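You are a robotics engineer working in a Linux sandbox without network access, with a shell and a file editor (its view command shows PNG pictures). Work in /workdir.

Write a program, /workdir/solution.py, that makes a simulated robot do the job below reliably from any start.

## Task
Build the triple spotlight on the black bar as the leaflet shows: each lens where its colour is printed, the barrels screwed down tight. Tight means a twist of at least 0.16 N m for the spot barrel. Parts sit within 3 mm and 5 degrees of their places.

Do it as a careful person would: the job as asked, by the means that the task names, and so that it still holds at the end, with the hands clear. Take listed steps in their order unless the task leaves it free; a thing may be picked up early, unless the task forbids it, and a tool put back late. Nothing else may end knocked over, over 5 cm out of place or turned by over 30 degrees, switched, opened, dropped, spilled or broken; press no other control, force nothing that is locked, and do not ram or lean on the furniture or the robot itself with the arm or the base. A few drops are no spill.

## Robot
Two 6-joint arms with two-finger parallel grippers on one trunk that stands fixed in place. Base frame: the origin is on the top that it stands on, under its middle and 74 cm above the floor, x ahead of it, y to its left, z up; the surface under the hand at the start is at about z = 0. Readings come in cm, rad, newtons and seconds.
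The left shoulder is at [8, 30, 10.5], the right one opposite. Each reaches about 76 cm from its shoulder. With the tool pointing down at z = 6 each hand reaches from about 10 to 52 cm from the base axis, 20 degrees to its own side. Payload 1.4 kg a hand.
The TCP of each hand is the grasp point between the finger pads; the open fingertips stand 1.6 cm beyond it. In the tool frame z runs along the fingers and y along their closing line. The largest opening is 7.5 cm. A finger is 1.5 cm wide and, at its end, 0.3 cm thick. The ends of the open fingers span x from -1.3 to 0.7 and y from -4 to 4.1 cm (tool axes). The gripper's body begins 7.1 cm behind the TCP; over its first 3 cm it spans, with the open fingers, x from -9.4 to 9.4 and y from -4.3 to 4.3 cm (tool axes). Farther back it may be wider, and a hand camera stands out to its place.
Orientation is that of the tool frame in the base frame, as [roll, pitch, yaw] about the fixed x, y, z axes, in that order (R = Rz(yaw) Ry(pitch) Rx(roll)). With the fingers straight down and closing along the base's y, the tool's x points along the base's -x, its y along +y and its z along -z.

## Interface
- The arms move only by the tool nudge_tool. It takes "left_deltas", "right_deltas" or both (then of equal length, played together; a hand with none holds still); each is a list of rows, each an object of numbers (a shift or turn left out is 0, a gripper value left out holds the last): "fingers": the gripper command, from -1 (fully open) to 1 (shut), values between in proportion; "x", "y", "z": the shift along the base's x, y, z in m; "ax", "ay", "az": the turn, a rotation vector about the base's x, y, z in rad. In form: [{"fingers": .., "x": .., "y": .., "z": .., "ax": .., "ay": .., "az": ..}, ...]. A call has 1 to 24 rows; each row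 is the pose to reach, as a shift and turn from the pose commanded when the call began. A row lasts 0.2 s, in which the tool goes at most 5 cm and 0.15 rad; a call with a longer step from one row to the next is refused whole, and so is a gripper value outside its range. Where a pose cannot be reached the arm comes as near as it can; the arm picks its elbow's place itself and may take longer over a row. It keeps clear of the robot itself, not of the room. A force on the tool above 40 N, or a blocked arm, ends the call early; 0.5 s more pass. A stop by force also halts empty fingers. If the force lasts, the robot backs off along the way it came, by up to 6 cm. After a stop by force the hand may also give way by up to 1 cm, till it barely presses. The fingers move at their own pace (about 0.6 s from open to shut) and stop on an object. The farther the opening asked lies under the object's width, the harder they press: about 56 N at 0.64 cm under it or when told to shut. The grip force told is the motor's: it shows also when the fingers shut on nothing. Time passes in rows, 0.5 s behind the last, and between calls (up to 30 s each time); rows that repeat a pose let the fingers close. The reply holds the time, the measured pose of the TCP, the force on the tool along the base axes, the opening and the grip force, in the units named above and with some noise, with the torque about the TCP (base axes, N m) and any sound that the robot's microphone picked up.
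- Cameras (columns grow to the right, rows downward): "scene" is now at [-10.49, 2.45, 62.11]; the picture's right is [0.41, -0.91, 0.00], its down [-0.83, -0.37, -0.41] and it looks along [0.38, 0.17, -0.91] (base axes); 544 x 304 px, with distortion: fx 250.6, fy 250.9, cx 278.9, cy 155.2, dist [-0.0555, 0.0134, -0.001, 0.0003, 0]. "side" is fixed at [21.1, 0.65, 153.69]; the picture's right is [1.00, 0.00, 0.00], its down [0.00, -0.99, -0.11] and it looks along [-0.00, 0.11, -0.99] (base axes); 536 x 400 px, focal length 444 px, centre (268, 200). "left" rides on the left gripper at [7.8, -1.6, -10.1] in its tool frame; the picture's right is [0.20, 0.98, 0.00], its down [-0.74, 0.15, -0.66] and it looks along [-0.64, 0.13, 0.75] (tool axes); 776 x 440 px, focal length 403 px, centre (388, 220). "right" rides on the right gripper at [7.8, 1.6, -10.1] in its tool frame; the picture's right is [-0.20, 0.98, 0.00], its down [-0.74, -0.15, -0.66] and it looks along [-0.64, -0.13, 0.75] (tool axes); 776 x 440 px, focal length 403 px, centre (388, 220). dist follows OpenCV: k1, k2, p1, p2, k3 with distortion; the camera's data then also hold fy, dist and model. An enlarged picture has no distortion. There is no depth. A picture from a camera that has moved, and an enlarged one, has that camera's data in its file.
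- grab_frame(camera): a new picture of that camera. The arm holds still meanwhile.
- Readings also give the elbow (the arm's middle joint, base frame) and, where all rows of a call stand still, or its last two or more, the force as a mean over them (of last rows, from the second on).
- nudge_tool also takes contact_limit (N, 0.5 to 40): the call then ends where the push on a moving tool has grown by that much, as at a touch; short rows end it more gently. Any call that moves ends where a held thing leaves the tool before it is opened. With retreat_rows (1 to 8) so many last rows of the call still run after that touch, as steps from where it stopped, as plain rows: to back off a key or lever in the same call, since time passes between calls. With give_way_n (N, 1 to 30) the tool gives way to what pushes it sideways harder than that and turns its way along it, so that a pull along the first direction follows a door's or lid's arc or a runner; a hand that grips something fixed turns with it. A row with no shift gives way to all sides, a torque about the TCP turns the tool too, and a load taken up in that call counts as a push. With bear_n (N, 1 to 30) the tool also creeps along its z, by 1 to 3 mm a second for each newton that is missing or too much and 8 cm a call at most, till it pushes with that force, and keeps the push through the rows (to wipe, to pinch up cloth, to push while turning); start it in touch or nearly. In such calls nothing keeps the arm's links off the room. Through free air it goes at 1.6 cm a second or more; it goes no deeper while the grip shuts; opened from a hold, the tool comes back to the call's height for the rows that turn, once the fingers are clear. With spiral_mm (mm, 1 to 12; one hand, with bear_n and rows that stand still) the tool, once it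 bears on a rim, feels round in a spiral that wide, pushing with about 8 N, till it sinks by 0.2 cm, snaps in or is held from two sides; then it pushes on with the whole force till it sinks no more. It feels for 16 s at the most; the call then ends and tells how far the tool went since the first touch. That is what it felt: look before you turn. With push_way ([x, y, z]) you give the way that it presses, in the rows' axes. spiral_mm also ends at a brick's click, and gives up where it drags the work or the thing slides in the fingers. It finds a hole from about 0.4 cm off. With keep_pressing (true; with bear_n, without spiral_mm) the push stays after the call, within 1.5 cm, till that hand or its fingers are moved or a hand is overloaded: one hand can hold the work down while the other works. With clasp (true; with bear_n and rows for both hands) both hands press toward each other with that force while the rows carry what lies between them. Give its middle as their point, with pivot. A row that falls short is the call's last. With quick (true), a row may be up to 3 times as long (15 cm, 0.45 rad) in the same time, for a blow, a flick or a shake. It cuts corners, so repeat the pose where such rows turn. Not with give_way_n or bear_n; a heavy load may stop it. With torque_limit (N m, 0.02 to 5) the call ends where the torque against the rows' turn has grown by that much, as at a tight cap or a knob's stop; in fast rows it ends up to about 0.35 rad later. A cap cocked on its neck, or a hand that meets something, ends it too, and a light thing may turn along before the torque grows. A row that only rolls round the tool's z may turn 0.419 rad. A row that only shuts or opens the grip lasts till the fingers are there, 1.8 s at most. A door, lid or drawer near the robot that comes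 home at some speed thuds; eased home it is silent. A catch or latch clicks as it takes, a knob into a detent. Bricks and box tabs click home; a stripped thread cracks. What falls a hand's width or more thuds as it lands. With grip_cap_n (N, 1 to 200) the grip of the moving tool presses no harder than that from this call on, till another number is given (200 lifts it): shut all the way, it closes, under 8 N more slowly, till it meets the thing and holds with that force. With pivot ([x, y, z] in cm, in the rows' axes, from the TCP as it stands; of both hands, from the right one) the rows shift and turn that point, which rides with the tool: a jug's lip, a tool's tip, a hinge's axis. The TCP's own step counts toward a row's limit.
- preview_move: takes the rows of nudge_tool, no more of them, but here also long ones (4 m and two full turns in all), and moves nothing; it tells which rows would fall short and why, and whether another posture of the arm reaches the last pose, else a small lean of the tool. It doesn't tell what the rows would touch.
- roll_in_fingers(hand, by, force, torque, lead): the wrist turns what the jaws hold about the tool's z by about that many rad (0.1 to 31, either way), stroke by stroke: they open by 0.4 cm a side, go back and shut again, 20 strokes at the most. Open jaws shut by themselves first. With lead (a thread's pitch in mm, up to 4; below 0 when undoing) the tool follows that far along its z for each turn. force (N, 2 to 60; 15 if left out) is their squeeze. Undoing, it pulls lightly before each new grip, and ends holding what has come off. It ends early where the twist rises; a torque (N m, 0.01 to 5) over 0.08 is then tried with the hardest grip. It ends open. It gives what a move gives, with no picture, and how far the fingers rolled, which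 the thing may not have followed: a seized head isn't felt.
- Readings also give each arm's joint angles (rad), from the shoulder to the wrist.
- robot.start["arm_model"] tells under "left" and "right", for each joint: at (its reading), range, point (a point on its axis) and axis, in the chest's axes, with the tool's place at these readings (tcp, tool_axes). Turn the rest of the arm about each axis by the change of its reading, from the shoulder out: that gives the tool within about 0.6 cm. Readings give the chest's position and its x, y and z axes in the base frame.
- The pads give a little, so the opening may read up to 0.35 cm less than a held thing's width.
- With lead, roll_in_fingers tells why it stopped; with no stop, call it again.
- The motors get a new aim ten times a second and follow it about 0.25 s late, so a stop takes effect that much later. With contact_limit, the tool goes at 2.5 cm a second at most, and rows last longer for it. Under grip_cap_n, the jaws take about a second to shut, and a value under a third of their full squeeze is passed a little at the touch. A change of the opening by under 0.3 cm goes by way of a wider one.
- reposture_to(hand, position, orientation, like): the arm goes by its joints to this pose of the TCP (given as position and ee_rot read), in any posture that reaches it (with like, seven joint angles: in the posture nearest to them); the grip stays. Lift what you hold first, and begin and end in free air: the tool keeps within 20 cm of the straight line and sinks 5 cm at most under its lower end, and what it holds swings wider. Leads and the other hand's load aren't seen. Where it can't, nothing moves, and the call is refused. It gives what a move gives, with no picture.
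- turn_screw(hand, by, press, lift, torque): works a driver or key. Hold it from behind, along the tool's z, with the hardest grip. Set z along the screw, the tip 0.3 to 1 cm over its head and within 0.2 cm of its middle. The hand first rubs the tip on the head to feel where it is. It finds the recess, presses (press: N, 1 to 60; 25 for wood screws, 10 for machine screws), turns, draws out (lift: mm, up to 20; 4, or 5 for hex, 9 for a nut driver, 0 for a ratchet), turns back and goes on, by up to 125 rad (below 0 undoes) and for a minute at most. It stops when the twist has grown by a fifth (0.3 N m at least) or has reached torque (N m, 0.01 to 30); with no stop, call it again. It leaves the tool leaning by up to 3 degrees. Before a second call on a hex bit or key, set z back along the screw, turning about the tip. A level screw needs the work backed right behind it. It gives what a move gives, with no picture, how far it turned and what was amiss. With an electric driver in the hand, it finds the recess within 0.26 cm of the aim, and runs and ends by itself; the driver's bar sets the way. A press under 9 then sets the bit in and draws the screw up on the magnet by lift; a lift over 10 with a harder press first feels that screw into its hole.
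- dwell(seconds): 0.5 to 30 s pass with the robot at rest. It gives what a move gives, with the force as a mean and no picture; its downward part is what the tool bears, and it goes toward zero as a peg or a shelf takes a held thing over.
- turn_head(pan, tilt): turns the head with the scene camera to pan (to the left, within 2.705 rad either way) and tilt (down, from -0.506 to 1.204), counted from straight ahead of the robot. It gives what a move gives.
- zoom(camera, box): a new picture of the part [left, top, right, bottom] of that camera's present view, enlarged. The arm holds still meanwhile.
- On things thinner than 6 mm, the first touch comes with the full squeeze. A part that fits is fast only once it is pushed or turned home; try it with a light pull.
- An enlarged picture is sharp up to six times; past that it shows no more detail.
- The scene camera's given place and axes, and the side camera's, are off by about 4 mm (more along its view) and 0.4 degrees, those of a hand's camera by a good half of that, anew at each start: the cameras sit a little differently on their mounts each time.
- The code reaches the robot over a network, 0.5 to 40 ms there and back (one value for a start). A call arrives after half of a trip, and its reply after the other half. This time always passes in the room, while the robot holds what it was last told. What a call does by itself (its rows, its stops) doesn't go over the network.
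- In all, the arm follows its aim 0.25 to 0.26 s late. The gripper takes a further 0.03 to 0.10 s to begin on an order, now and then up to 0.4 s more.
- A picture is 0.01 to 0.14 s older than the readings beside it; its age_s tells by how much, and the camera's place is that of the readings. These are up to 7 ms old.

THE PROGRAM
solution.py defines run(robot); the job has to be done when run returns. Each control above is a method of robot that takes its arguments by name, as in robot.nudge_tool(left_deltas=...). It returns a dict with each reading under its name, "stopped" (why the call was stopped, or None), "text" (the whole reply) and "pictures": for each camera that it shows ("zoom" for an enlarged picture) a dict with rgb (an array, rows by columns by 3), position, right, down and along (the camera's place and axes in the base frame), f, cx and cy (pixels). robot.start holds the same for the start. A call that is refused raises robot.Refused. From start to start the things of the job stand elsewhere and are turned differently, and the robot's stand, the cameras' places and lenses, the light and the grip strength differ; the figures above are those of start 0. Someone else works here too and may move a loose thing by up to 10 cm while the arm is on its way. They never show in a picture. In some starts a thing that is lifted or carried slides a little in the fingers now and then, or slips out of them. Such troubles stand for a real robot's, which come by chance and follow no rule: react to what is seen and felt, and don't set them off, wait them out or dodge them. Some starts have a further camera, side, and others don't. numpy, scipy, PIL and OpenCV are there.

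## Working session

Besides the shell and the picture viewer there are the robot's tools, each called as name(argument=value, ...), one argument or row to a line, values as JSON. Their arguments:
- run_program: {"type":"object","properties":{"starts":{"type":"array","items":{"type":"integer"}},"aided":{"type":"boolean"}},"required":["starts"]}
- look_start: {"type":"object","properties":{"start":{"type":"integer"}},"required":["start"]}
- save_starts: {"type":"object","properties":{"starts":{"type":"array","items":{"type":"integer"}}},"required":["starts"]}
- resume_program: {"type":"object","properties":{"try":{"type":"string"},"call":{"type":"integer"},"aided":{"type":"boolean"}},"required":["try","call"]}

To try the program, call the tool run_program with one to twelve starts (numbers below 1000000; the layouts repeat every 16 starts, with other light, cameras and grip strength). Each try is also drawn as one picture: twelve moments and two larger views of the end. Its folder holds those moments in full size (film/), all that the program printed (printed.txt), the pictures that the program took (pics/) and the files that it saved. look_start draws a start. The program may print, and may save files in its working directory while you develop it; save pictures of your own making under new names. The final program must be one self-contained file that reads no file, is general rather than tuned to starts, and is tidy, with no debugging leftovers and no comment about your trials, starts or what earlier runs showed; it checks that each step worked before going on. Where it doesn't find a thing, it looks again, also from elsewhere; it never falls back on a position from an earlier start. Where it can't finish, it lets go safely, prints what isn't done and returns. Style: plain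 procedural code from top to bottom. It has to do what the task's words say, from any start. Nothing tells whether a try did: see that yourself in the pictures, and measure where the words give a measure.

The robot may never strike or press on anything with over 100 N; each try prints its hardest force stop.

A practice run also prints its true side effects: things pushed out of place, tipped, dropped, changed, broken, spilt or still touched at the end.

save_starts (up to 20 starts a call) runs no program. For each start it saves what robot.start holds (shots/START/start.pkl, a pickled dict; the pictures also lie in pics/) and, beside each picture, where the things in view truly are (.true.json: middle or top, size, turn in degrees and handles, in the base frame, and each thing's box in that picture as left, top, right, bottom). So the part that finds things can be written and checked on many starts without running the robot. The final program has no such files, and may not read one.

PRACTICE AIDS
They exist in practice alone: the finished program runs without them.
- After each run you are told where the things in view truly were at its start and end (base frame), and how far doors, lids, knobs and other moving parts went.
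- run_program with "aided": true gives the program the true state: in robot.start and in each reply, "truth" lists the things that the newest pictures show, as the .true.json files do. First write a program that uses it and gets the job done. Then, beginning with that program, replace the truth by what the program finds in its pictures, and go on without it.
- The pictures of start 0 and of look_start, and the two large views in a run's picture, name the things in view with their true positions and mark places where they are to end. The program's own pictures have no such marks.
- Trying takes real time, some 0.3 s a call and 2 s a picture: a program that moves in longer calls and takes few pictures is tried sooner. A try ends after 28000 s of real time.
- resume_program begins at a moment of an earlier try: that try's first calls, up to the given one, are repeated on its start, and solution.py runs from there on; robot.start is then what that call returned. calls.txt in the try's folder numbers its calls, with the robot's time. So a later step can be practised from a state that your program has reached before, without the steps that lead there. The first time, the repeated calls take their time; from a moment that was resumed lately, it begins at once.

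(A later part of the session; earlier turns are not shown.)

```bash
cd /workdir; cat src/30_track.py src/35_find.py
```

```text
# ---------------------------------------------------------------- edge models and their fit to a picture

def circle(radius, height, centre=0.0, count=56):
    """An edge is an array of rows: a point and the direction of the edge there."""
    angle = (np.arange(count) + 0.5) * 2 * np.pi / count
    cos, sin = np.cos(angle), np.sin(angle)
    return np.c_[centre + radius * cos, radius * sin, np.full(count, height), -sin, cos, 0 * cos]


def segment(start, end, count):
    start, end = np.array(start, float), np.array(end, float)
    share = np.linspace(0.1, 0.9, count)[:, None]
    return np.c_[start + share * (end - start), np.tile(unit(end - start), (count, 1))]


def flanks(radius, bottom, top, eye, centre=0.0, count=5):
    """The two straight outlines of a standing cylinder."""
    toward = np.arctan2(eye[1], eye[0] - centre)
    spread = np.arccos(min(1.0, radius / np.hypot(eye[1], eye[0] - centre)))
    feet = [(centre + radius * np.cos(a), radius * np.sin(a)) for a in (toward - spread, toward + spread)]
    return np.vstack([segment((x, y, bottom), (x, y, top), count) for x, y in feet])


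def keyed_edges(kind, eye):
    """The edges that show how a part is turned: a sink's pins, an LED's notches."""
    edges = []
    for side in (-1, 1):
        if kind == "sink":
            foot = circle(PIN_RADIUS, 2.8, side * PIN_OFFSET, 28)
            facing = np.cross(foot[:, 3:], eye - foot[:, :3])[:, 2] < 0
            edges += [flanks(PIN_RADIUS, 2.8, 3.35, eye, side * PIN_OFFSET, 6), foot[facing]]
        if kind == "led":
            root, rim = side * NOTCH_ROOT, side * 1.98
            edges.append(segment((root, -NOTCH_HALF_WIDTH, 0.6), (root, NOTCH_HALF_WIDTH, 0.6), 4))
            for y in (-NOTCH_HALF_WIDTH, NOTCH_HALF_WIDTH):
                edges += [segment((root, y, 0.6), (rim, y, 0.6), 6), segment((rim, y, 0), (rim, y, 0.6), 4)]
    return edges


def bar_edges():
    edges = []
    for x in SEATS:
        edges += [circle(COLLAR_RADIUS, COLLAR_TOP, x, 40), circle(2.42, BAR_TOP, x, 40)]
        corners = [(x + i * POCKET[0], j * POCKET[1], COLLAR_TOP) for i, j in ((1, 1), (-1, 1), (-1, -1), (1, -1))]
        edges += [segment(a, b, 7) for a, b in zip(corners, corners[1:] + corners[:1])]
    for side in (-1, 1):
        x, y, z = side * BAR_HALF_LENGTH, side * BAR_HALF_WIDTH, BAR_TOP - 0.1
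        edges += [segment((-18, y, z), (18, y, z), 100), segment((x, -y, z), (x, y, z), 24)]
    return edges


def edges_of(kind, eye):
    if kind == "bar":
        return np.vstack(bar_edges())
    rings = np.vstack([circle(radius, height) for radius, height in PARTS[kind]["rings"]])
    if kind == "led":
        rings = rings[(np.abs(rings[:, 1]) > NOTCH_HALF_WIDTH + 0.05) | (np.abs(rings[:, 0]) < 1.5)]
    return np.vstack([rings] + [flanks(*solid, eye) for solid in PARTS[kind]["solids"]] + keyed_edges(kind, eye))


def solids_of(kind, placed):
    if kind == "bar":
        return [(placed @ pose((x, 0, 0)), COLLAR_RADIUS, BAR_TOP, COLLAR_TOP) for x in SEATS]
    return [(placed, *solid) for solid in PARTS[kind]["solids"]]


def hidden(points, eye, solids, margin):
    """Which points lie behind one of the cylinders, these being grown by the margin."""
    result = np.zeros(len(points), bool)
    for placed, radius, bottom, top in solids:
        start = carry(inverse(placed), points)
        ray = carry(inverse(placed), eye) - start
        ends = (np.array([[bottom - margin], [top + margin]]) - start[:, 2]) / ray[:, 2]
        first, last = np.maximum(ends.min(0), 0), np.minimum(ends.max(0), 1)
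        nearest = -(start[:, :2] * ray[:, :2]).sum(1) / np.maximum((ray[:, :2] ** 2).sum(1), 1e-9)
        closest = start[:, :2] + np.clip(nearest, first, np.maximum(first, last))[:, None] * ray[:, :2]
        result |= (first < last) & (np.linalg.norm(closest, axis=1) < radius + margin)
    return result


def project(view, points):
    local = carry(inverse(view["pose"]), points)
    return local[..., :2] / np.maximum(local[..., 2:], 0.5) * view["f"] + view["centre"]


def sample(image, pixels):
    pixels = np.clip(pixels - 0.5, -1e4, 1e4).astype(np.float32)
    return cv2.remap(image, pixels[..., 0], pixels[..., 1], cv2.INTER_LINEAR, borderMode=cv2.BORDER_REPLICATE)


def in_frame(view, pixels, border=3):
    return ((pixels > border) & (pixels < np.array(view["rgb"].shape[1::-1]) - border)).all(-1)


def finger_points(width, side):
    outline = np.vstack([FINGER_INNER, [[-8.5, 0.3, -6.5], [-8.5, 3.0, -6.5]], FINGER_OUTER, [[0.6, 0, -6.5]]])
    return (outline + [0, width / 2, 0]) * [1, side, 1]


def behind_fingers(view, points):
    result = np.zeros(len(points), bool)
    if "tool" not in view:
        return result
    pixels = project(view, points)
    across = carry(inverse(view["tool"]), points)[:, 1]
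    for side in (-1, 1):
        hull = cv2.convexHull(project(view, carry(view["tool"], finger_points(view["width"], side))).astype(np.float32))
        for index in np.flatnonzero(side * across > view["width"] / 2 + 0.15):
            result[index] |= cv2.pointPolygonTest(hull, tuple(pixels[index].tolist()), True) > -view["f"] * 0.01
    return result


def visible_edges(view, group, placed, blockers=()):
    """The edges in view, in the base frame, of a rigid group of (kind, pose within the group)."""
    eye = view["pose"][:3, 3]
    edges, own = [], []
    for kind, local in group:
        member = placed @ local
        rows = finger_edges(view["width"]) if kind == "fingers" else edges_of(kind, carry(inverse(member), eye))
        edges.append(np.c_[carry(member, rows[:, :3]), rows[:, 3:] @ member[:3, :3].T])
        own += [] if kind == "fingers" else solids_of(kind, member)
    edges = np.vstack(edges)
    others = [solid for kind, member in blockers for solid in solids_of(kind, member)]
    points = edges[:, :3]
    unseen = hidden(points, eye, own, -0.04) | hidden(points, eye, others, 0.12) | behind_fingers(view, points)
    return edges[~unseen & in_frame(view, project(view, points))]


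def finger_edges(width):
    edges = []
    for side, outline in itertools.product((-1, 1), (FINGER_INNER, FINGER_OUTER)):
        corners = (outline + [0, width / 2, 0]) * [1, side, 1]
        edges += [segment(a, b, 14) for a, b in zip(corners, corners[1:])]
    return np.vstack(edges)


def edge_pixels(view, edges):
    """Where the edges lie in the picture, and their unit normals there."""
    pixels = project(view, edges[:, :3])
    along = unit(project(view, edges[:, :3] + 0.01 * edges[:, 3:]) - pixels)
    return pixels, np.c_[along[:, 1], -along[:, 0]]


def direction_field(rgb, blur):
    """Per pixel, the direction of the edge as a doubled angle, its length near 1 on a clear edge."""
    image = cv2.GaussianBlur(np.sqrt(rgb.astype(np.float32)), (0, 0), blur)
    dx, dy = cv2.Sobel(image, -1, 1, 0) * blur / 8, cv2.Sobel(image, -1, 0, 1) * blur / 8
    strength = np.sqrt((dx * dx + dy * dy).sum(2))
    field = np.dstack([(dx * dx - dy * dy).sum(2), 2 * (dx * dy).sum(2)])
    return field / ((strength + 1e-6) * (strength + 0.35))[..., None]


def agreement(field, pixels, normals):
    values = sample(field, pixels)
    return (values[..., 0] * (normals[:, 0] ** 2 - normals[:, 1] ** 2)
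            + values[..., 1] * 2 * normals[:, 0] * normals[:, 1]).mean(-1)


def pixels_per_cm(view, point):
    return view["f"] / max(carry(inverse(view["pose"]), point)[2], 1.0)


def thinned(view, edges, spacing):
    """Edges spread evenly over the picture, about so many cm apart."""
    cells = project(view, edges[:, :3]) // (spacing * pixels_per_cm(view, edges[:, :3].mean(0)))
    return edges[np.unique(cells, axis=0, return_index=True)[1]]


def rigid_moves(values, centre):
    """The matrices for rows of six values: a shift, and a turn about the centre."""
    moves = np.tile(np.eye(4), (len(values), 1, 1))
    moves[:, :3, :3] = Rotation.from_rotvec(values[:, 3:]).as_matrix()
    moves[:, :3, 3] = values[:, :3] + centre - moves[:, :3, :3] @ centre
    return moves


def agreements(view, edges, moves, blur):
    """For many small rigid moves, how well the edges then agree with the picture."""
    edges = edges[::len(edges) // 200 + 1]
    field = direction_field(view["rgb"], max(1.0, blur * pixels_per_cm(view, edges[:, :3].mean(0))))
    normals = edge_pixels(view, edges)[1]
    scores = []
    for some in np.array_split(moves, len(moves) // 2000 + 1):
        points = edges[:, :3] @ some[:, :3, :3].transpose(0, 2, 1) + some[:, None, :3, 3]
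        scores.append(agreement(field, project(view, points), normals))
    return np.concatenate(scores)


def search_moves(view, edges, centre, spread):
    """A few likely moves, from a scatter that is narrowed stage by stage."""
    if len(edges) < 20:
        return []
    scatter = np.random.default_rng(0).normal
    tries = scatter(size=(int(25000 * spread[0]), 6)) * spread
    for blur in np.geomspace(max(spread[0] / 5, 0.08), 0.06, 2 + int(3 * spread[0])):
        scores = agreements(view, thinned(view, edges, 2 * blur), rigid_moves(tries, centre), blur)
        best = tries[np.argsort(0.002 * ((tries / spread) ** 2).sum(1) - scores)[:200]]
        steps = scatter(size=(6000, 6)) * blur * np.minimum(2 * spread / spread[0], np.repeat((1, 0.12), 3))
        tries = np.vstack([best, np.repeat(best, 30, axis=0) + steps])
    kept = []
    for option in best:
        if len(kept) < 4 and all(np.linalg.norm((option - other) * np.repeat((1, 8), 3)) > 0.5 for other in kept):
            kept.append(option)
    return rigid_moves(np.array(kept), centre)


def search_yaw(view, kind, placed, reach=np.pi / 2):
    """Turns a sink or an LED to where its pins or notches agree best with the picture."""
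    if kind not in KEYED:
        return placed
    eye = view["pose"][:3, 3]
    field = direction_field(view["rgb"], max(1.0, 0.04 * pixels_per_cm(view, placed[:3, 3])))
    options, scores = [placed @ upright((0, 0, 0), yaw) for yaw in np.arange(-reach, reach, 0.025)], []
    for option in options:
        rows = np.vstack(keyed_edges(kind, carry(inverse(option), eye)))
        edges = np.c_[carry(option, rows[:, :3]), rows[:, 3:] @ option[:3, :3].T]
        edges = edges[~hidden(edges[:, :3], eye, solids_of(kind, option), -0.04)]
        pixels, normals = edge_pixels(view, edges)
        scores.append(agreement(field, pixels[None], normals)[0] * len(edges) if len(edges) else 0.0)
    return options[int(np.argmax(scores))]


def edge_offsets(image, pixels, normals, reach):
    """Along each normal, how far off the likeliest edge lies, and how clear it is."""
    steps = np.arange(-reach - 1, reach + 1.01, 0.5)
    line = pixels[:, None] + steps[None, :, None] * normals[:, None]
    along = np.c_[-normals[:, 1], normals[:, 0]][:, None]
    profile = sum(sample(image, line + k * along) for k in (-1.5, 0, 1.5)) / 3
    slope = np.linalg.norm(profile[:, 2:] - profile[:, :-2], axis=2)
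    before, here, after = slope[:, :-2], slope[:, 1:-1], slope[:, 2:]
    score = np.where((here >= after) & (here > before), np.sqrt(here) * np.exp(-(steps[2:-2] / reach) ** 2), 0)
    pick = np.arange(len(pixels)), score.argmax(1)
    curve = np.minimum(before[pick] - 2 * here[pick] + after[pick], -1e-9)
    offsets = steps[2:-2][pick[1]] + np.clip(0.25 * (before[pick] - after[pick]) / curve, -0.5, 0.5)
    return offsets, np.clip(here[pick] / 0.35, 0, 1) ** 2 * (score.max(1) > 0)


def fit_edges(view, group, placed, expected, centre, spread, blockers=()):
    """Refines the pose of a group. The spread tells how far it may be shifted from the expected one, and turned.

    Returns the pose and its merit: the share of the edges in view that the picture confirms, less for an unlikely pose.
    """
    image = cv2.GaussianBlur(np.sqrt(view["rgb"].astype(np.float32)), (0, 0), 1.0)
    scale, change = pixels_per_cm(view, centre), placed @ inverse(expected)
    moved = np.r_[carry(change, centre) - centre, turn_vector(change)]
    for window in np.maximum(np.geomspace(0.2, 0.04, 8) * scale, 2.0):
        edges = visible_edges(view, group, placed, blockers)
        if len(edges) < 20:
            return placed, 0.0
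        pixels, normals = edge_pixels(view, edges)
        offsets, clarity = edge_offsets(image, pixels, normals, window)
        local = carry(inverse(view["pose"]), edges[:, :3])
        pull = np.c_[normals, -(normals * local[:, :2]).sum(1) / local[:, 2]] * view["f"] / local[:, 2:]
        pull = pull @ view["pose"][:3, :3].T
        jacobian = np.c_[pull, np.cross(edges[:, :3] - centre - moved[:3], pull)]
        step, noise = np.zeros(6), max(2.2, 0.055 * scale)
        for softness in (0.8, 0.5, 0.35, 0.3, 0.3):
            weights = clarity / (1 + ((offsets - jacobian @ step) / (softness * window)) ** 2) ** 2 / noise ** 2
            step = np.linalg.solve(jacobian.T @ (jacobian * weights[:, None]) + np.diag(spread ** -2.0),
                                   jacobian.T @ (weights * offsets) - moved / spread ** 2)
        moved += step
        placed = rigid_moves(moved[None], centre)[0] @ expected
    confirmed = np.mean((clarity > 0.25) & (np.abs(offsets - jacobian @ step) < max(1.3, 0.04 * scale)))
    return placed, confirmed - 0.004 * np.sum((moved / spread) ** 2)


def best_of(*fits):
    return max(fits, key=lambda fit: fit[1])


def locate(view, group, expected, centre, doubt, blockers=()):
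    """The best pose of a group, and its merit. The doubt is that of its centre's place, of its lean and of its yaw."""
    spread = np.repeat(doubt, (3, 2, 1))
    moves = search_moves(view, visible_edges(view, group, expected, blockers), centre, spread)
    return best_of(*[fit_edges(view, group, move @ expected, expected, centre, spread, blockers)
                     for move in [np.eye(4), *moves]])


def fit_part(view, kind, expected, doubt, yaw_reach=0.0):
    """The same for one part, whose yaw may be off by as much as the given reach."""
    centre = carry(expected, (0, 0, 0.6 * extent(kind)[1]))
    placed, merit = locate(view, alone(kind), expected, centre, doubt)
    if kind not in KEYED or not yaw_reach:
        return placed, merit
    placed = search_yaw(view, kind, placed, yaw_reach)
    expected = expected @ upright((0, 0, 0), yaw_of(inverse(expected) @ placed))
    return fit_edges(view, alone(kind), placed, expected, centre, np.repeat((*doubt[:2], 0.1), (3, 2, 1)))


# ---------------------------------------------------------------- finding things in a picture

def ground_points(view, pixels, height):
    """Where the rays through the pixels meet a level plane."""
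    rays = np.c_[(pixels - view["centre"]) / view["f"], np.ones(len(pixels))] @ view["pose"][:3, :3].T
    eye = view["pose"][:3, 3]
    return eye + rays * (eye[2] - height) / np.maximum(-rays[:, 2:], 0.3)


def shades(view):
    """Per pixel, how much warmer and how much lighter than the table it is, as logarithms."""
    if "shades" not in view:
        image = np.log(cv2.GaussianBlur(view["rgb"].astype(np.float32), (0, 0), 1.0) + 8)
        image = np.dstack([image[..., 0] - image[..., 2], image.mean(2)])
        brown = image[::4, ::4][np.abs(image[::4, ::4, 0] - 0.5) < 0.28]
        view["shades"] = (image - (np.median(brown, axis=0) if len(brown) > 200 else [0.5, 4.7])).astype(np.float32)
    return view["shades"]


def level_grid(low, high, step, height):
    x, y = np.meshgrid(np.arange(low[0], high[0], step), np.arange(low[1], high[1], step), indexing="ij")
    return np.dstack([x, y, np.full(x.shape, height)])


def ring_centres(view, radius, height, step=0.15):
    """The places on the table over which a level circle of that size shows, each with its clarity."""
    rows, columns = view["rgb"].shape[:2]
    corners = ground_points(view, np.array([(0, 0), (columns, 0), (0, rows), (columns, rows)], float), height)
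    low, high = np.maximum(corners.min(0)[:2], MAP_LOW), np.minimum(corners.max(0)[:2], MAP_HIGH)
    if (high - low).min() < 6:
        return []
    grid = level_grid(low, high, step, height)
    pixels = project(view, grid)
    field = direction_field(sample(view["rgb"], pixels), 1.1) * in_frame(view, pixels)[..., None]
    u, v = np.meshgrid(*[np.arange(-3, 3.01, step)] * 2)
    ring = np.exp(-((np.hypot(u, v) - radius) / step) ** 2)
    clarity = sum(cv2.filter2D(field[..., k], -1, ring / ring.sum() * wave(2 * np.arctan2(v, u)))
                  for k, wave in enumerate((np.cos, np.sin)))
    peaks = (clarity > 0.42) & (clarity == cv2.dilate(clarity, np.ones((9, 9))))
    return list(zip(grid[peaks] * [1, 1, 0], clarity[peaks]))


def probe(view, centre, radius, height, half_arc=3.06):
    """The shades along a level circle, or along the arc of it that faces the camera."""
    toward = view["pose"][:2, 3] - centre[:2]
    angles = np.arctan2(toward[1], toward[0]) + np.linspace(-half_arc, half_arc, 40)
    points = centre + np.c_[radius * np.cos(angles), radius * np.sin(angles), np.full(40, height)]
    return sample(shades(view), project(view, points)[None])[0]


def looks_like(view, centre, look):
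    for place, ranges in look.items():
        warmth, lightness = probe(view, centre, *place).T
        least, lower, middle, upper = np.percentile(lightness, (1, 25, 50, 75))
        measures = dict(warmth=np.median(warmth), lightness=middle, spread=upper - lower, dip=middle - least)
        if not all(low <= measures[name] <= high for name, (low, high) in ranges.items()):
            return False
    return True


def spot_parts(view):
    """The parts that stand on the table in this picture."""
    things = []
    for kind, part in PARTS.items():
        radius, height = part["face"]
        for centre, clarity in ring_centres(view, radius, height):
            whole = in_frame(view, project(view, centre + UP * height), radius * pixels_per_cm(view, centre))
            if whole and np.mean(np.abs(probe(view, centre, extent(kind)[0] + 1.2, 0.0)[:, 0]) < 0.21) > 0.3:
                things += [dict(kind=kind, colour=colour, pose=upright(centre), clarity=clarity)
                           for (name, colour), look in LOOKS.items() if name == kind and looks_like(view, centre, look)]
    return distinct(things)


def distance(thing, other):
    return np.linalg.norm((thing["pose"] - other["pose"])[:2, 3])


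def distinct(things):
    kept = []
    for thing in sorted(things, key=lambda thing: -thing["clarity"]):
        if all(distance(thing, other) > 3.5 for other in kept):
            kept.append(thing)
    return kept


def share_of_views(views, test, height, step):
    """A map of the table: the share of the pictures of each place in which its shade passes the test."""
    grid = level_grid(MAP_LOW, MAP_HIGH, step, height)
    passed, seen = np.zeros((2, *grid.shape[:2]), np.float32)
    for view in views:
        pixels = project(view, grid)
        passed += test(sample(shades(view), pixels)) & in_frame(view, pixels)
        seen += in_frame(view, pixels)
    return passed / np.maximum(seen, 1)


def spot_bar(views, step=0.5):
    """The pose of a dark oblong of the bar's size that has brass at its seats."""
    dark = share_of_views(views, lambda shade: (shade[..., 0] < -0.2) & (shade[..., 1] < 0), BAR_TOP, step)
    brass = share_of_views(views, lambda shade: shade[..., 0] > 0.3, COLLAR_TOP, step)
    offsets = level_grid((-19, -19), (19.1, 19.1), step, 0.0)
    best = (-np.inf, None)
    for yaw in np.arange(0, np.pi, 0.04):
        x, y, _ = np.abs(offsets @ turn([0, 0, yaw])).transpose(2, 0, 1)
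        outside = np.maximum(x - BAR_HALF_LENGTH, y - BAR_HALF_WIDTH)
        from_seat = np.hypot(np.minimum(x, np.abs(x - SEATS[2])), y)
        terms = ((dark, (outside < 0) & (from_seat > 3), 1.0), (dark, np.abs(outside - 1.6) < 1.0, -1.0),
                 (brass, np.abs(from_seat - 2.0) < 0.5, 0.5))
        match = sum(cv2.filter2D(layer, -1, weight * mask / mask.sum()) for layer, mask, weight in terms)
        if match.max() > best[0]:
            cell = np.array(np.unravel_index(match.argmax(), match.shape))
            best = (match.max(), upright((*(MAP_LOW + step * cell), 0), yaw))
    return best[1]


def printed_warmth(view, bar):
    """For each seat, how much warmer (amber) or colder (blue) than the bar the print beside it is."""
    strips = []
    for x in SEATS:
        strip = level_grid((-2.4, 2.8), (2.4, 3.95), 0.07, BAR_TOP).reshape(-1, 3)
        points = carry(bar, np.vstack([strip, strip * [1, -1, 1]]) + [x, 0, 0])
        pixels = project(view, points)
        seen = in_frame(view, pixels) & ~hidden(points, view["pose"][:3, 3], solids_of("bar", bar), 0.25)
        strips.append(sample(shades(view), pixels[None])[0][seen, 0])
    if min(map(len, strips)) < 500:
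        return np.zeros(len(SEATS))
    return np.array([np.percentile(strip, (8, 92)).sum() - 2 * np.median(strip) for strip in strips])


def shows_on_seat(view, bar, seat, kind, leeway):
    """Whether that kind of part is uppermost on a seat. A fitted barrel is not dark inside."""
    looks = [{place: ranges for place, ranges in look.items() if kind != "barrel" or place[0] > 2}
             for (name, _), look in LOOKS.items() if name == kind]
    places = level_grid((-leeway, -leeway), (leeway + 0.1, leeway + 0.1), 0.25, PARTS[kind]["seat"]).reshape(-1, 3)
    return any(looks_like(view, carry(bar, place + [SEATS[seat], 0, 0]), look) for place in places for look in looks)


def lying(kind, place, heading, lean):
    """The pose of a part that leans toward the heading, its middle over the place and its rim on the table."""
    radius, bottom, top = PARTS[kind]["solids"][0]
    rotation = turn([0, 0, heading]) @ turn([0, lean, 0])
    middle = np.r_[place[:2], (top - bottom) / 2 * np.cos(lean) + radius * np.sin(lean)]
    return pose(middle - rotation @ UP * (bottom + top) / 2, rotation)


def fit_fallen(view, kind, place):
    """The best pose of a part that has fallen over near a place, and its merit."""
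    shifts = np.array([pose(shift) for shift in level_grid((-2, -2), (2.1, 2.1), 0.2, 0.0).reshape(-1, 3)])
    options = []
    for lean, heading in itertools.product(LEANS, HEADINGS[::2]):
        guess = lying(kind, place, heading, lean)
        edges = visible_edges(view, alone(kind), guess)
        if len(edges) > 20:
            scores = agreements(view, thinned(view, edges, 0.2), shifts, 0.12)
            options.append((shifts[scores.argmax()] @ guess, scores.max()))
    for count in (14, 4):
        options = sorted(options, key=lambda option: -option[1])[:count]
        options = [fit_part(view, kind, guess, FALLEN, np.pi / 2) for guess, _ in options]
    return best_of((None, 0.0), *[(placed, merit) for placed, merit in options if lean_of(placed) > 0.3])


def overhang_map(views):
    """For each square cm, how far it lies beyond the bare table: under the leaflet, a carton or past an edge."""
    bare = share_of_views(views, lambda shade: (np.abs(shade + [0.04, 0]) < [0.16, 0.65]).all(-1), 0.0, 1.0) > 0.1
    bare = cv2.morphologyEx(bare.astype(np.uint8), cv2.MORPH_OPEN, np.ones((3, 3)))
    patches = ndimage.label(bare)[0]
    large = np.bincount(patches.ravel())[patches] > 60
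    grid = level_grid(MAP_LOW, MAP_HIGH, 1.0, 0.0)
    robot = (clearances(grid.reshape(-1, 3), np.array(robot_columns(None))) < 2).reshape(bare.shape)
    bare = ndimage.distance_transform_edt(~(bare.astype(bool) & large | robot)) <= 5
    bare = ndimage.distance_transform_edt(ndimage.binary_fill_holes(bare)) > 5
    return (ndimage.distance_transform_edt(~bare) - ndimage.distance_transform_edt(bare)).astype(np.float32)
```

```bash
cd /workdir; cat src/40_move.py
```

```text
# ---------------------------------------------------------------- moving

def take_readings(reply):
    for hand in HANDS:
        angles = np.array(reply[hand + "_joint angles"])[[0, 1, 3, 4, 5, 6]] - [0, 0, 0, 0, np.pi / 2, 0]
        ARMS[hand].update(read=angles * READING_SIGNS[hand], width=reply[hand + "_grip_width"],
                          twist=reply[hand + "_wrist_torque"][2])
    return reply


def camera_pose(picture):
    left, _, right = np.linalg.svd(np.array([picture["right"], picture["down"], picture["along"]]).T)
    return pose(picture["position"], left @ right)


def set_up_arms(robot):
    """Each arm's record. read: the joints' readings; command: what they were last told; way: how they last turned;
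    still: those that the last run-in held; shift and slant: the readings' error; errors: these two as last seen over
    each square of the table; goal: the pose last travelled to; mishaps: the goals at which a step failed.
    """
    for hand in HANDS:
        points = np.array(robot.start["arm_model"][hand]["point"]) + robot.start["chest position"]
        ARMS[hand] = dict(shoulder=np.array([points[0, 0], points[0, 1], points[1, 2]]), shift=np.zeros(3),
                          slant=np.zeros(3), errors={}, way=np.ones(6), fingers=-1.0, held=None, goal=np.eye(4),
                          still=np.zeros(6, bool), mishaps=[], checked=False)
    take_readings(robot.start)
    for hand in HANDS:
        arm, picture = ARMS[hand], robot.start["pictures"][hand]
        arm["command"] = arm["read"].copy()
        arm["drawn mount"] = inverse(tool_now(hand)) @ camera_pose(picture)
        arm["mount"] = arm["drawn mount"].copy()


def lag(way):
    return np.where(way > 0, LAG_RISING, -LAG_FALLING)


def send(robot, hand, commands, **options):
    """Plays joint commands as rows of the tool's pose, splitting those that are too long."""
    arm = ARMS[hand]
    steps, last = [], arm["command"]
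    for command in commands:
        change = inverse(read_pose(hand, last)) @ read_pose(hand, command)
        count = int(max(np.linalg.norm(change[:3, 3]) / 4.5, np.linalg.norm(turn_vector(change)) / 0.135)) + 1
        steps += list(np.linspace(last, command, count + 1)[1:])
        last = command
    for first in range(0, len(steps), 24):
        origin, rows = read_pose(hand, arm["command"]), []
        for command in steps[first:first + 24]:
            tool = read_pose(hand, command)
            values = np.r_[(tool - origin)[:3, 3] / 100, turn_vector(tool @ inverse(origin)), arm["fingers"]]
            rows.append(dict(zip(("x", "y", "z", "ax", "ay", "az", "fingers"), values.tolist())))
        reply = take_readings(robot.nudge_tool(**{hand + "_deltas": rows}, **options))
        arm["command"] = arm["read"].copy() if reply["stopped"] else command
        if reply["stopped"]:
            break
    return reply


def follow(robot, hand, path, free=True, **options):
    """Leads the joints along a path, each command running ahead by the joint's friction.

    In free air, whatever a joint misses at the end corrects the record of its command.
    """
    arm = ARMS[hand]
    commands, last, run_up = [], arm["read"], np.zeros(6)
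    for joints in list(path) + [path[-1]] * 2:
        aim = np.clip(joints, LOW + 0.03, HIGH - 0.03)
        way = np.where(np.abs(aim - last) > 1e-5, np.sign(aim - last), arm["way"])
        run_up = np.where(way == arm["way"], run_up, 0) + np.abs(aim - last)
        commands.append(np.where(run_up > 1e-5, aim + lag(way), arm["command"]))
        arm["way"], last = way, aim
    reply = send(robot, hand, commands, **options)
    if arm["held"] and arm["width"] < arm["held"]["width"] - 1.0:
        kind, arm["held"] = arm["held"]["kind"], None
        raise Setback("a %s slipped out of the %s hand" % (kind, hand))
    if free and reply["stopped"]:
        raise Setback("the %s arm was stopped: %s" % (hand, reply["stopped"]))
    if free:
        miss = arm["read"] - last
        small = np.clip(miss, -0.006, 0.006)
        arm["command"] = arm["command"] + miss - small * np.where(run_up > 0.012, 0.4, 1.0)
    return reply


def nearest_joints(hand, tool, pivot=None):
    """Joints for the pose, leaning the tool outward about the pivot as little as the arm's reach demands."""
    side = turn([0, 0, bearing(hand, tool[:3, 3])]) @ [0, -1.0, 0]
    for tilt in np.arange(0, 1.0, 0.01):
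        joints = joints_for(hand, about(tool[:3, 3] if pivot is None else pivot, turn(side * tilt)) @ tool)
        if joints is not None and min(joints[2] - LOW[2], upper_limits(joints)[3] - joints[3]) > 0.035:
            return joints
    raise Setback("a place is out of the %s arm's reach" % hand)


def straight(hand, start, end, step=2.0):
    twist = turn_vector(end @ inverse(start))
    shift = (end - start)[:3, 3]
    count = int(max(np.linalg.norm(shift) / step, np.linalg.norm(twist) / (0.05 * step))) + 1
    return [nearest_joints(hand, pose(start[:3, 3] + share * shift, turn(share * twist) @ start[:3, :3]))
            for share in np.linspace(0, 1, count + 1)[1:]]


def glide(robot, hand, tool, step=2.0, **options):
    return follow(robot, hand, straight(hand, tool_now(hand), tool, step), **options)


def pinned(hand, joints, fixed, values):
    """Holds some joints at given values. The others keep the TCP, or the part held, in its place.

    Returns the joints and how far the tool leans for it.
    """
    held, tool = ARMS[hand]["held"], read_pose(hand, joints)
    pivot = held["pose"][:3, 3] if held else np.zeros(3)

    def error(trial):
        change = inverse(tool) @ read_pose(hand, trial)
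        return np.r_[carry(change, pivot) - pivot, turn_vector(change)]

    result = np.where(fixed, values, joints)
    jacobian = np.array([error(joints + 1e-4 * step) for step in np.eye(6)[~fixed]]).T / 1e-4
    for _ in range(2):
        result[~fixed] -= np.linalg.lstsq(jacobian, error(result), rcond=None)[0]
    return result, np.linalg.norm(error(result)[3:])


def may_rest(hand, joints, values):
    """Which of the two sticky joints at the shoulder can stay at these values, the others making up for it."""
    return np.array([index < 2 and pinned(hand, joints, np.arange(6) == index, values)[1] < 0.015
                     for index in range(6)])


def run_in(hand, tool, height):
    """A path that ends by coming straight down, each joint either resting or last moving in a known way."""
    arm = ARMS[hand]
    above, final = nearest_joints(hand, raised(tool, height)), nearest_joints(hand, tool)
    arm["still"] = may_rest(hand, above, final)
    resting = arm["still"] & may_rest(hand, final, arm["read"])
    final = pinned(hand, final, resting, arm["read"])[0]
    above = pinned(hand, above, arm["still"], final)[0]
    run_up = (RUN_UP + arm["still"] * [0, 0.02, 0, 0, 0, 0]) * ~resting
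    back = above - np.where(final - above < -1e-4, -run_up, run_up)
    path = straight(hand, tool_now(hand), tool_pose(hand, back))
    path = [pinned(hand, joints, resting, arm["read"])[0] for joints in path]
    return path + list(np.linspace(back, above, 4)) + list(np.linspace(above, final, 5)[1:])


def settle(robot, hand, tool):
    """Comes to rest at a pose in free air. A hand that twice falls short on the same side has met something."""
    last = np.zeros(3)
    for _ in range(3):
        follow(robot, hand, run_in(hand, tool, 0.8))
        miss = (tool_now(hand) - tool)[:3, 3]
        if np.linalg.norm(miss) < 0.7:
            return
        if miss @ last > 0.6:
            break
        last = miss
    raise Setback("the %s hand is held up short of its place" % hand)


def sink_by(robot, hand, depth):
    """Goes on straight down from a run-in, keeping the commands' lead over the joints."""
    arm, tool = ARMS[hand], tool_now(hand)
    path = straight(hand, tool, raised(tool, -depth), 0.25)
    path = [pinned(hand, joints, arm["still"], arm["read"])[0] for joints in path + path[-1:]]
    return send(robot, hand, [joints + arm["command"] - arm["read"] for joints in path])


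def relax(robot, hand):
    """Takes the load off what the hand presses on."""
    send(robot, hand, [ARMS[hand]["read"]] * 2)


def lift(robot, hand, height):
    glide(robot, hand, raised(tool_now(hand), height), 0.8)


def set_opening(robot, hand, width, **options):
    ARMS[hand]["fingers"] = float(np.clip(1 - width / 3.75, -1, 1))
    return send(robot, hand, [ARMS[hand]["command"]] * 3, **options)


class Setback(Exception):
    """A step did not work; it may be tried again from a fresh look."""


# ---------------------------------------------------------------- looking with a hand's camera

def as_view(picture):
    return dict(rgb=picture["rgb"], pose=camera_pose(picture), f=picture["f"],
                centre=np.array([picture["cx"], picture["cy"]]))


def enlarged(robot, camera, middle, half_height):
    """A picture of part of the camera's view, which has no distortion."""
    size = np.array(robot.start["pictures"][camera]["rgb"].shape[1::-1], float)
    half = size / size[1] * np.clip(half_height, size[1] / 12, size[1] / 2)
    middle = np.clip(middle, half, size - half)
    box = np.round(np.r_[middle - half, middle + half]).astype(int).tolist()
    return as_view(robot.zoom(camera=camera, box=box)["pictures"]["zoom"])


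def hand_view(robot, hand, point=None, radius=100.0):
    """A picture from the hand that shows so many cm around the point."""
    arm, whole = ARMS[hand], aim_view(as_view(robot.start["pictures"][hand]), hand)
    point = whole["pose"][:3, 3] + 15 * whole["pose"][:3, 2] if point is None else point
    view = enlarged(robot, hand, project(whole, point), radius * pixels_per_cm(whole, point))
    joints = read_joints(hand, view["pose"] @ inverse(arm["drawn mount"]))
    if joints is not None and np.abs(joints - arm["read"]).max() < 0.05:
        arm["read"] = joints
    return aim_view(view, hand)


def aim_view(view, hand):
    tool = tool_now(hand)
    view.update(pose=tool @ ARMS[hand]["mount"], tool=tool, width=ARMS[hand]["width"])
    return view


def level(hand, view, placed, known, fixed=False):
    """Corrects the arm's readings so that a thing seen has its known lean and height; gives its pose then.

    For a fixed thing, its known place and yaw count as well.
    """
    arm, point = ARMS[hand], tool_now(hand)[:3, 3]
    rotation = turn(unit(lean_vector(placed)) * (lean_of(known) - lean_of(placed)))
    rotation = known[:3, :3] @ placed[:3, :3].T if fixed else rotation
    placed = about(point, rotation) @ placed
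    step = (known - placed)[:3, 3] * (1.0 if fixed else UP)
    slant = turn([0, 0, -bearing(hand, point + step)]) @ turn_vector(rotation @ slant_at(hand, point))
    if np.linalg.norm(slant) > 0.25 or np.linalg.norm(arm["shift"] + step) > 5.0:
        raise Setback("a sighting does not fit the %s arm's readings" % hand)
    arm.update(shift=arm["shift"] + step, slant=slant)
    arm["errors"][square_under(hand)] = arm["shift"], slant
    aim_view(view, hand)
    return pose(step) @ placed


def calibrate_mount(robot, hand):
    """Finds how the camera really sits on the hand from the outline of the open fingers."""
    arm = ARMS[hand]
    tool = tool_now(hand)
    view = hand_view(robot, hand, carry(tool, (0, 0, -1)), 5.0)
    del view["tool"]
    seen, merit = locate(view, alone("fingers"), tool, tool[:3, 3], (0.4, 0.008, 0.008))
    if merit > 0.6:
        arm["mount"] = inverse(seen) @ view["pose"]
    return merit > 0.6
```

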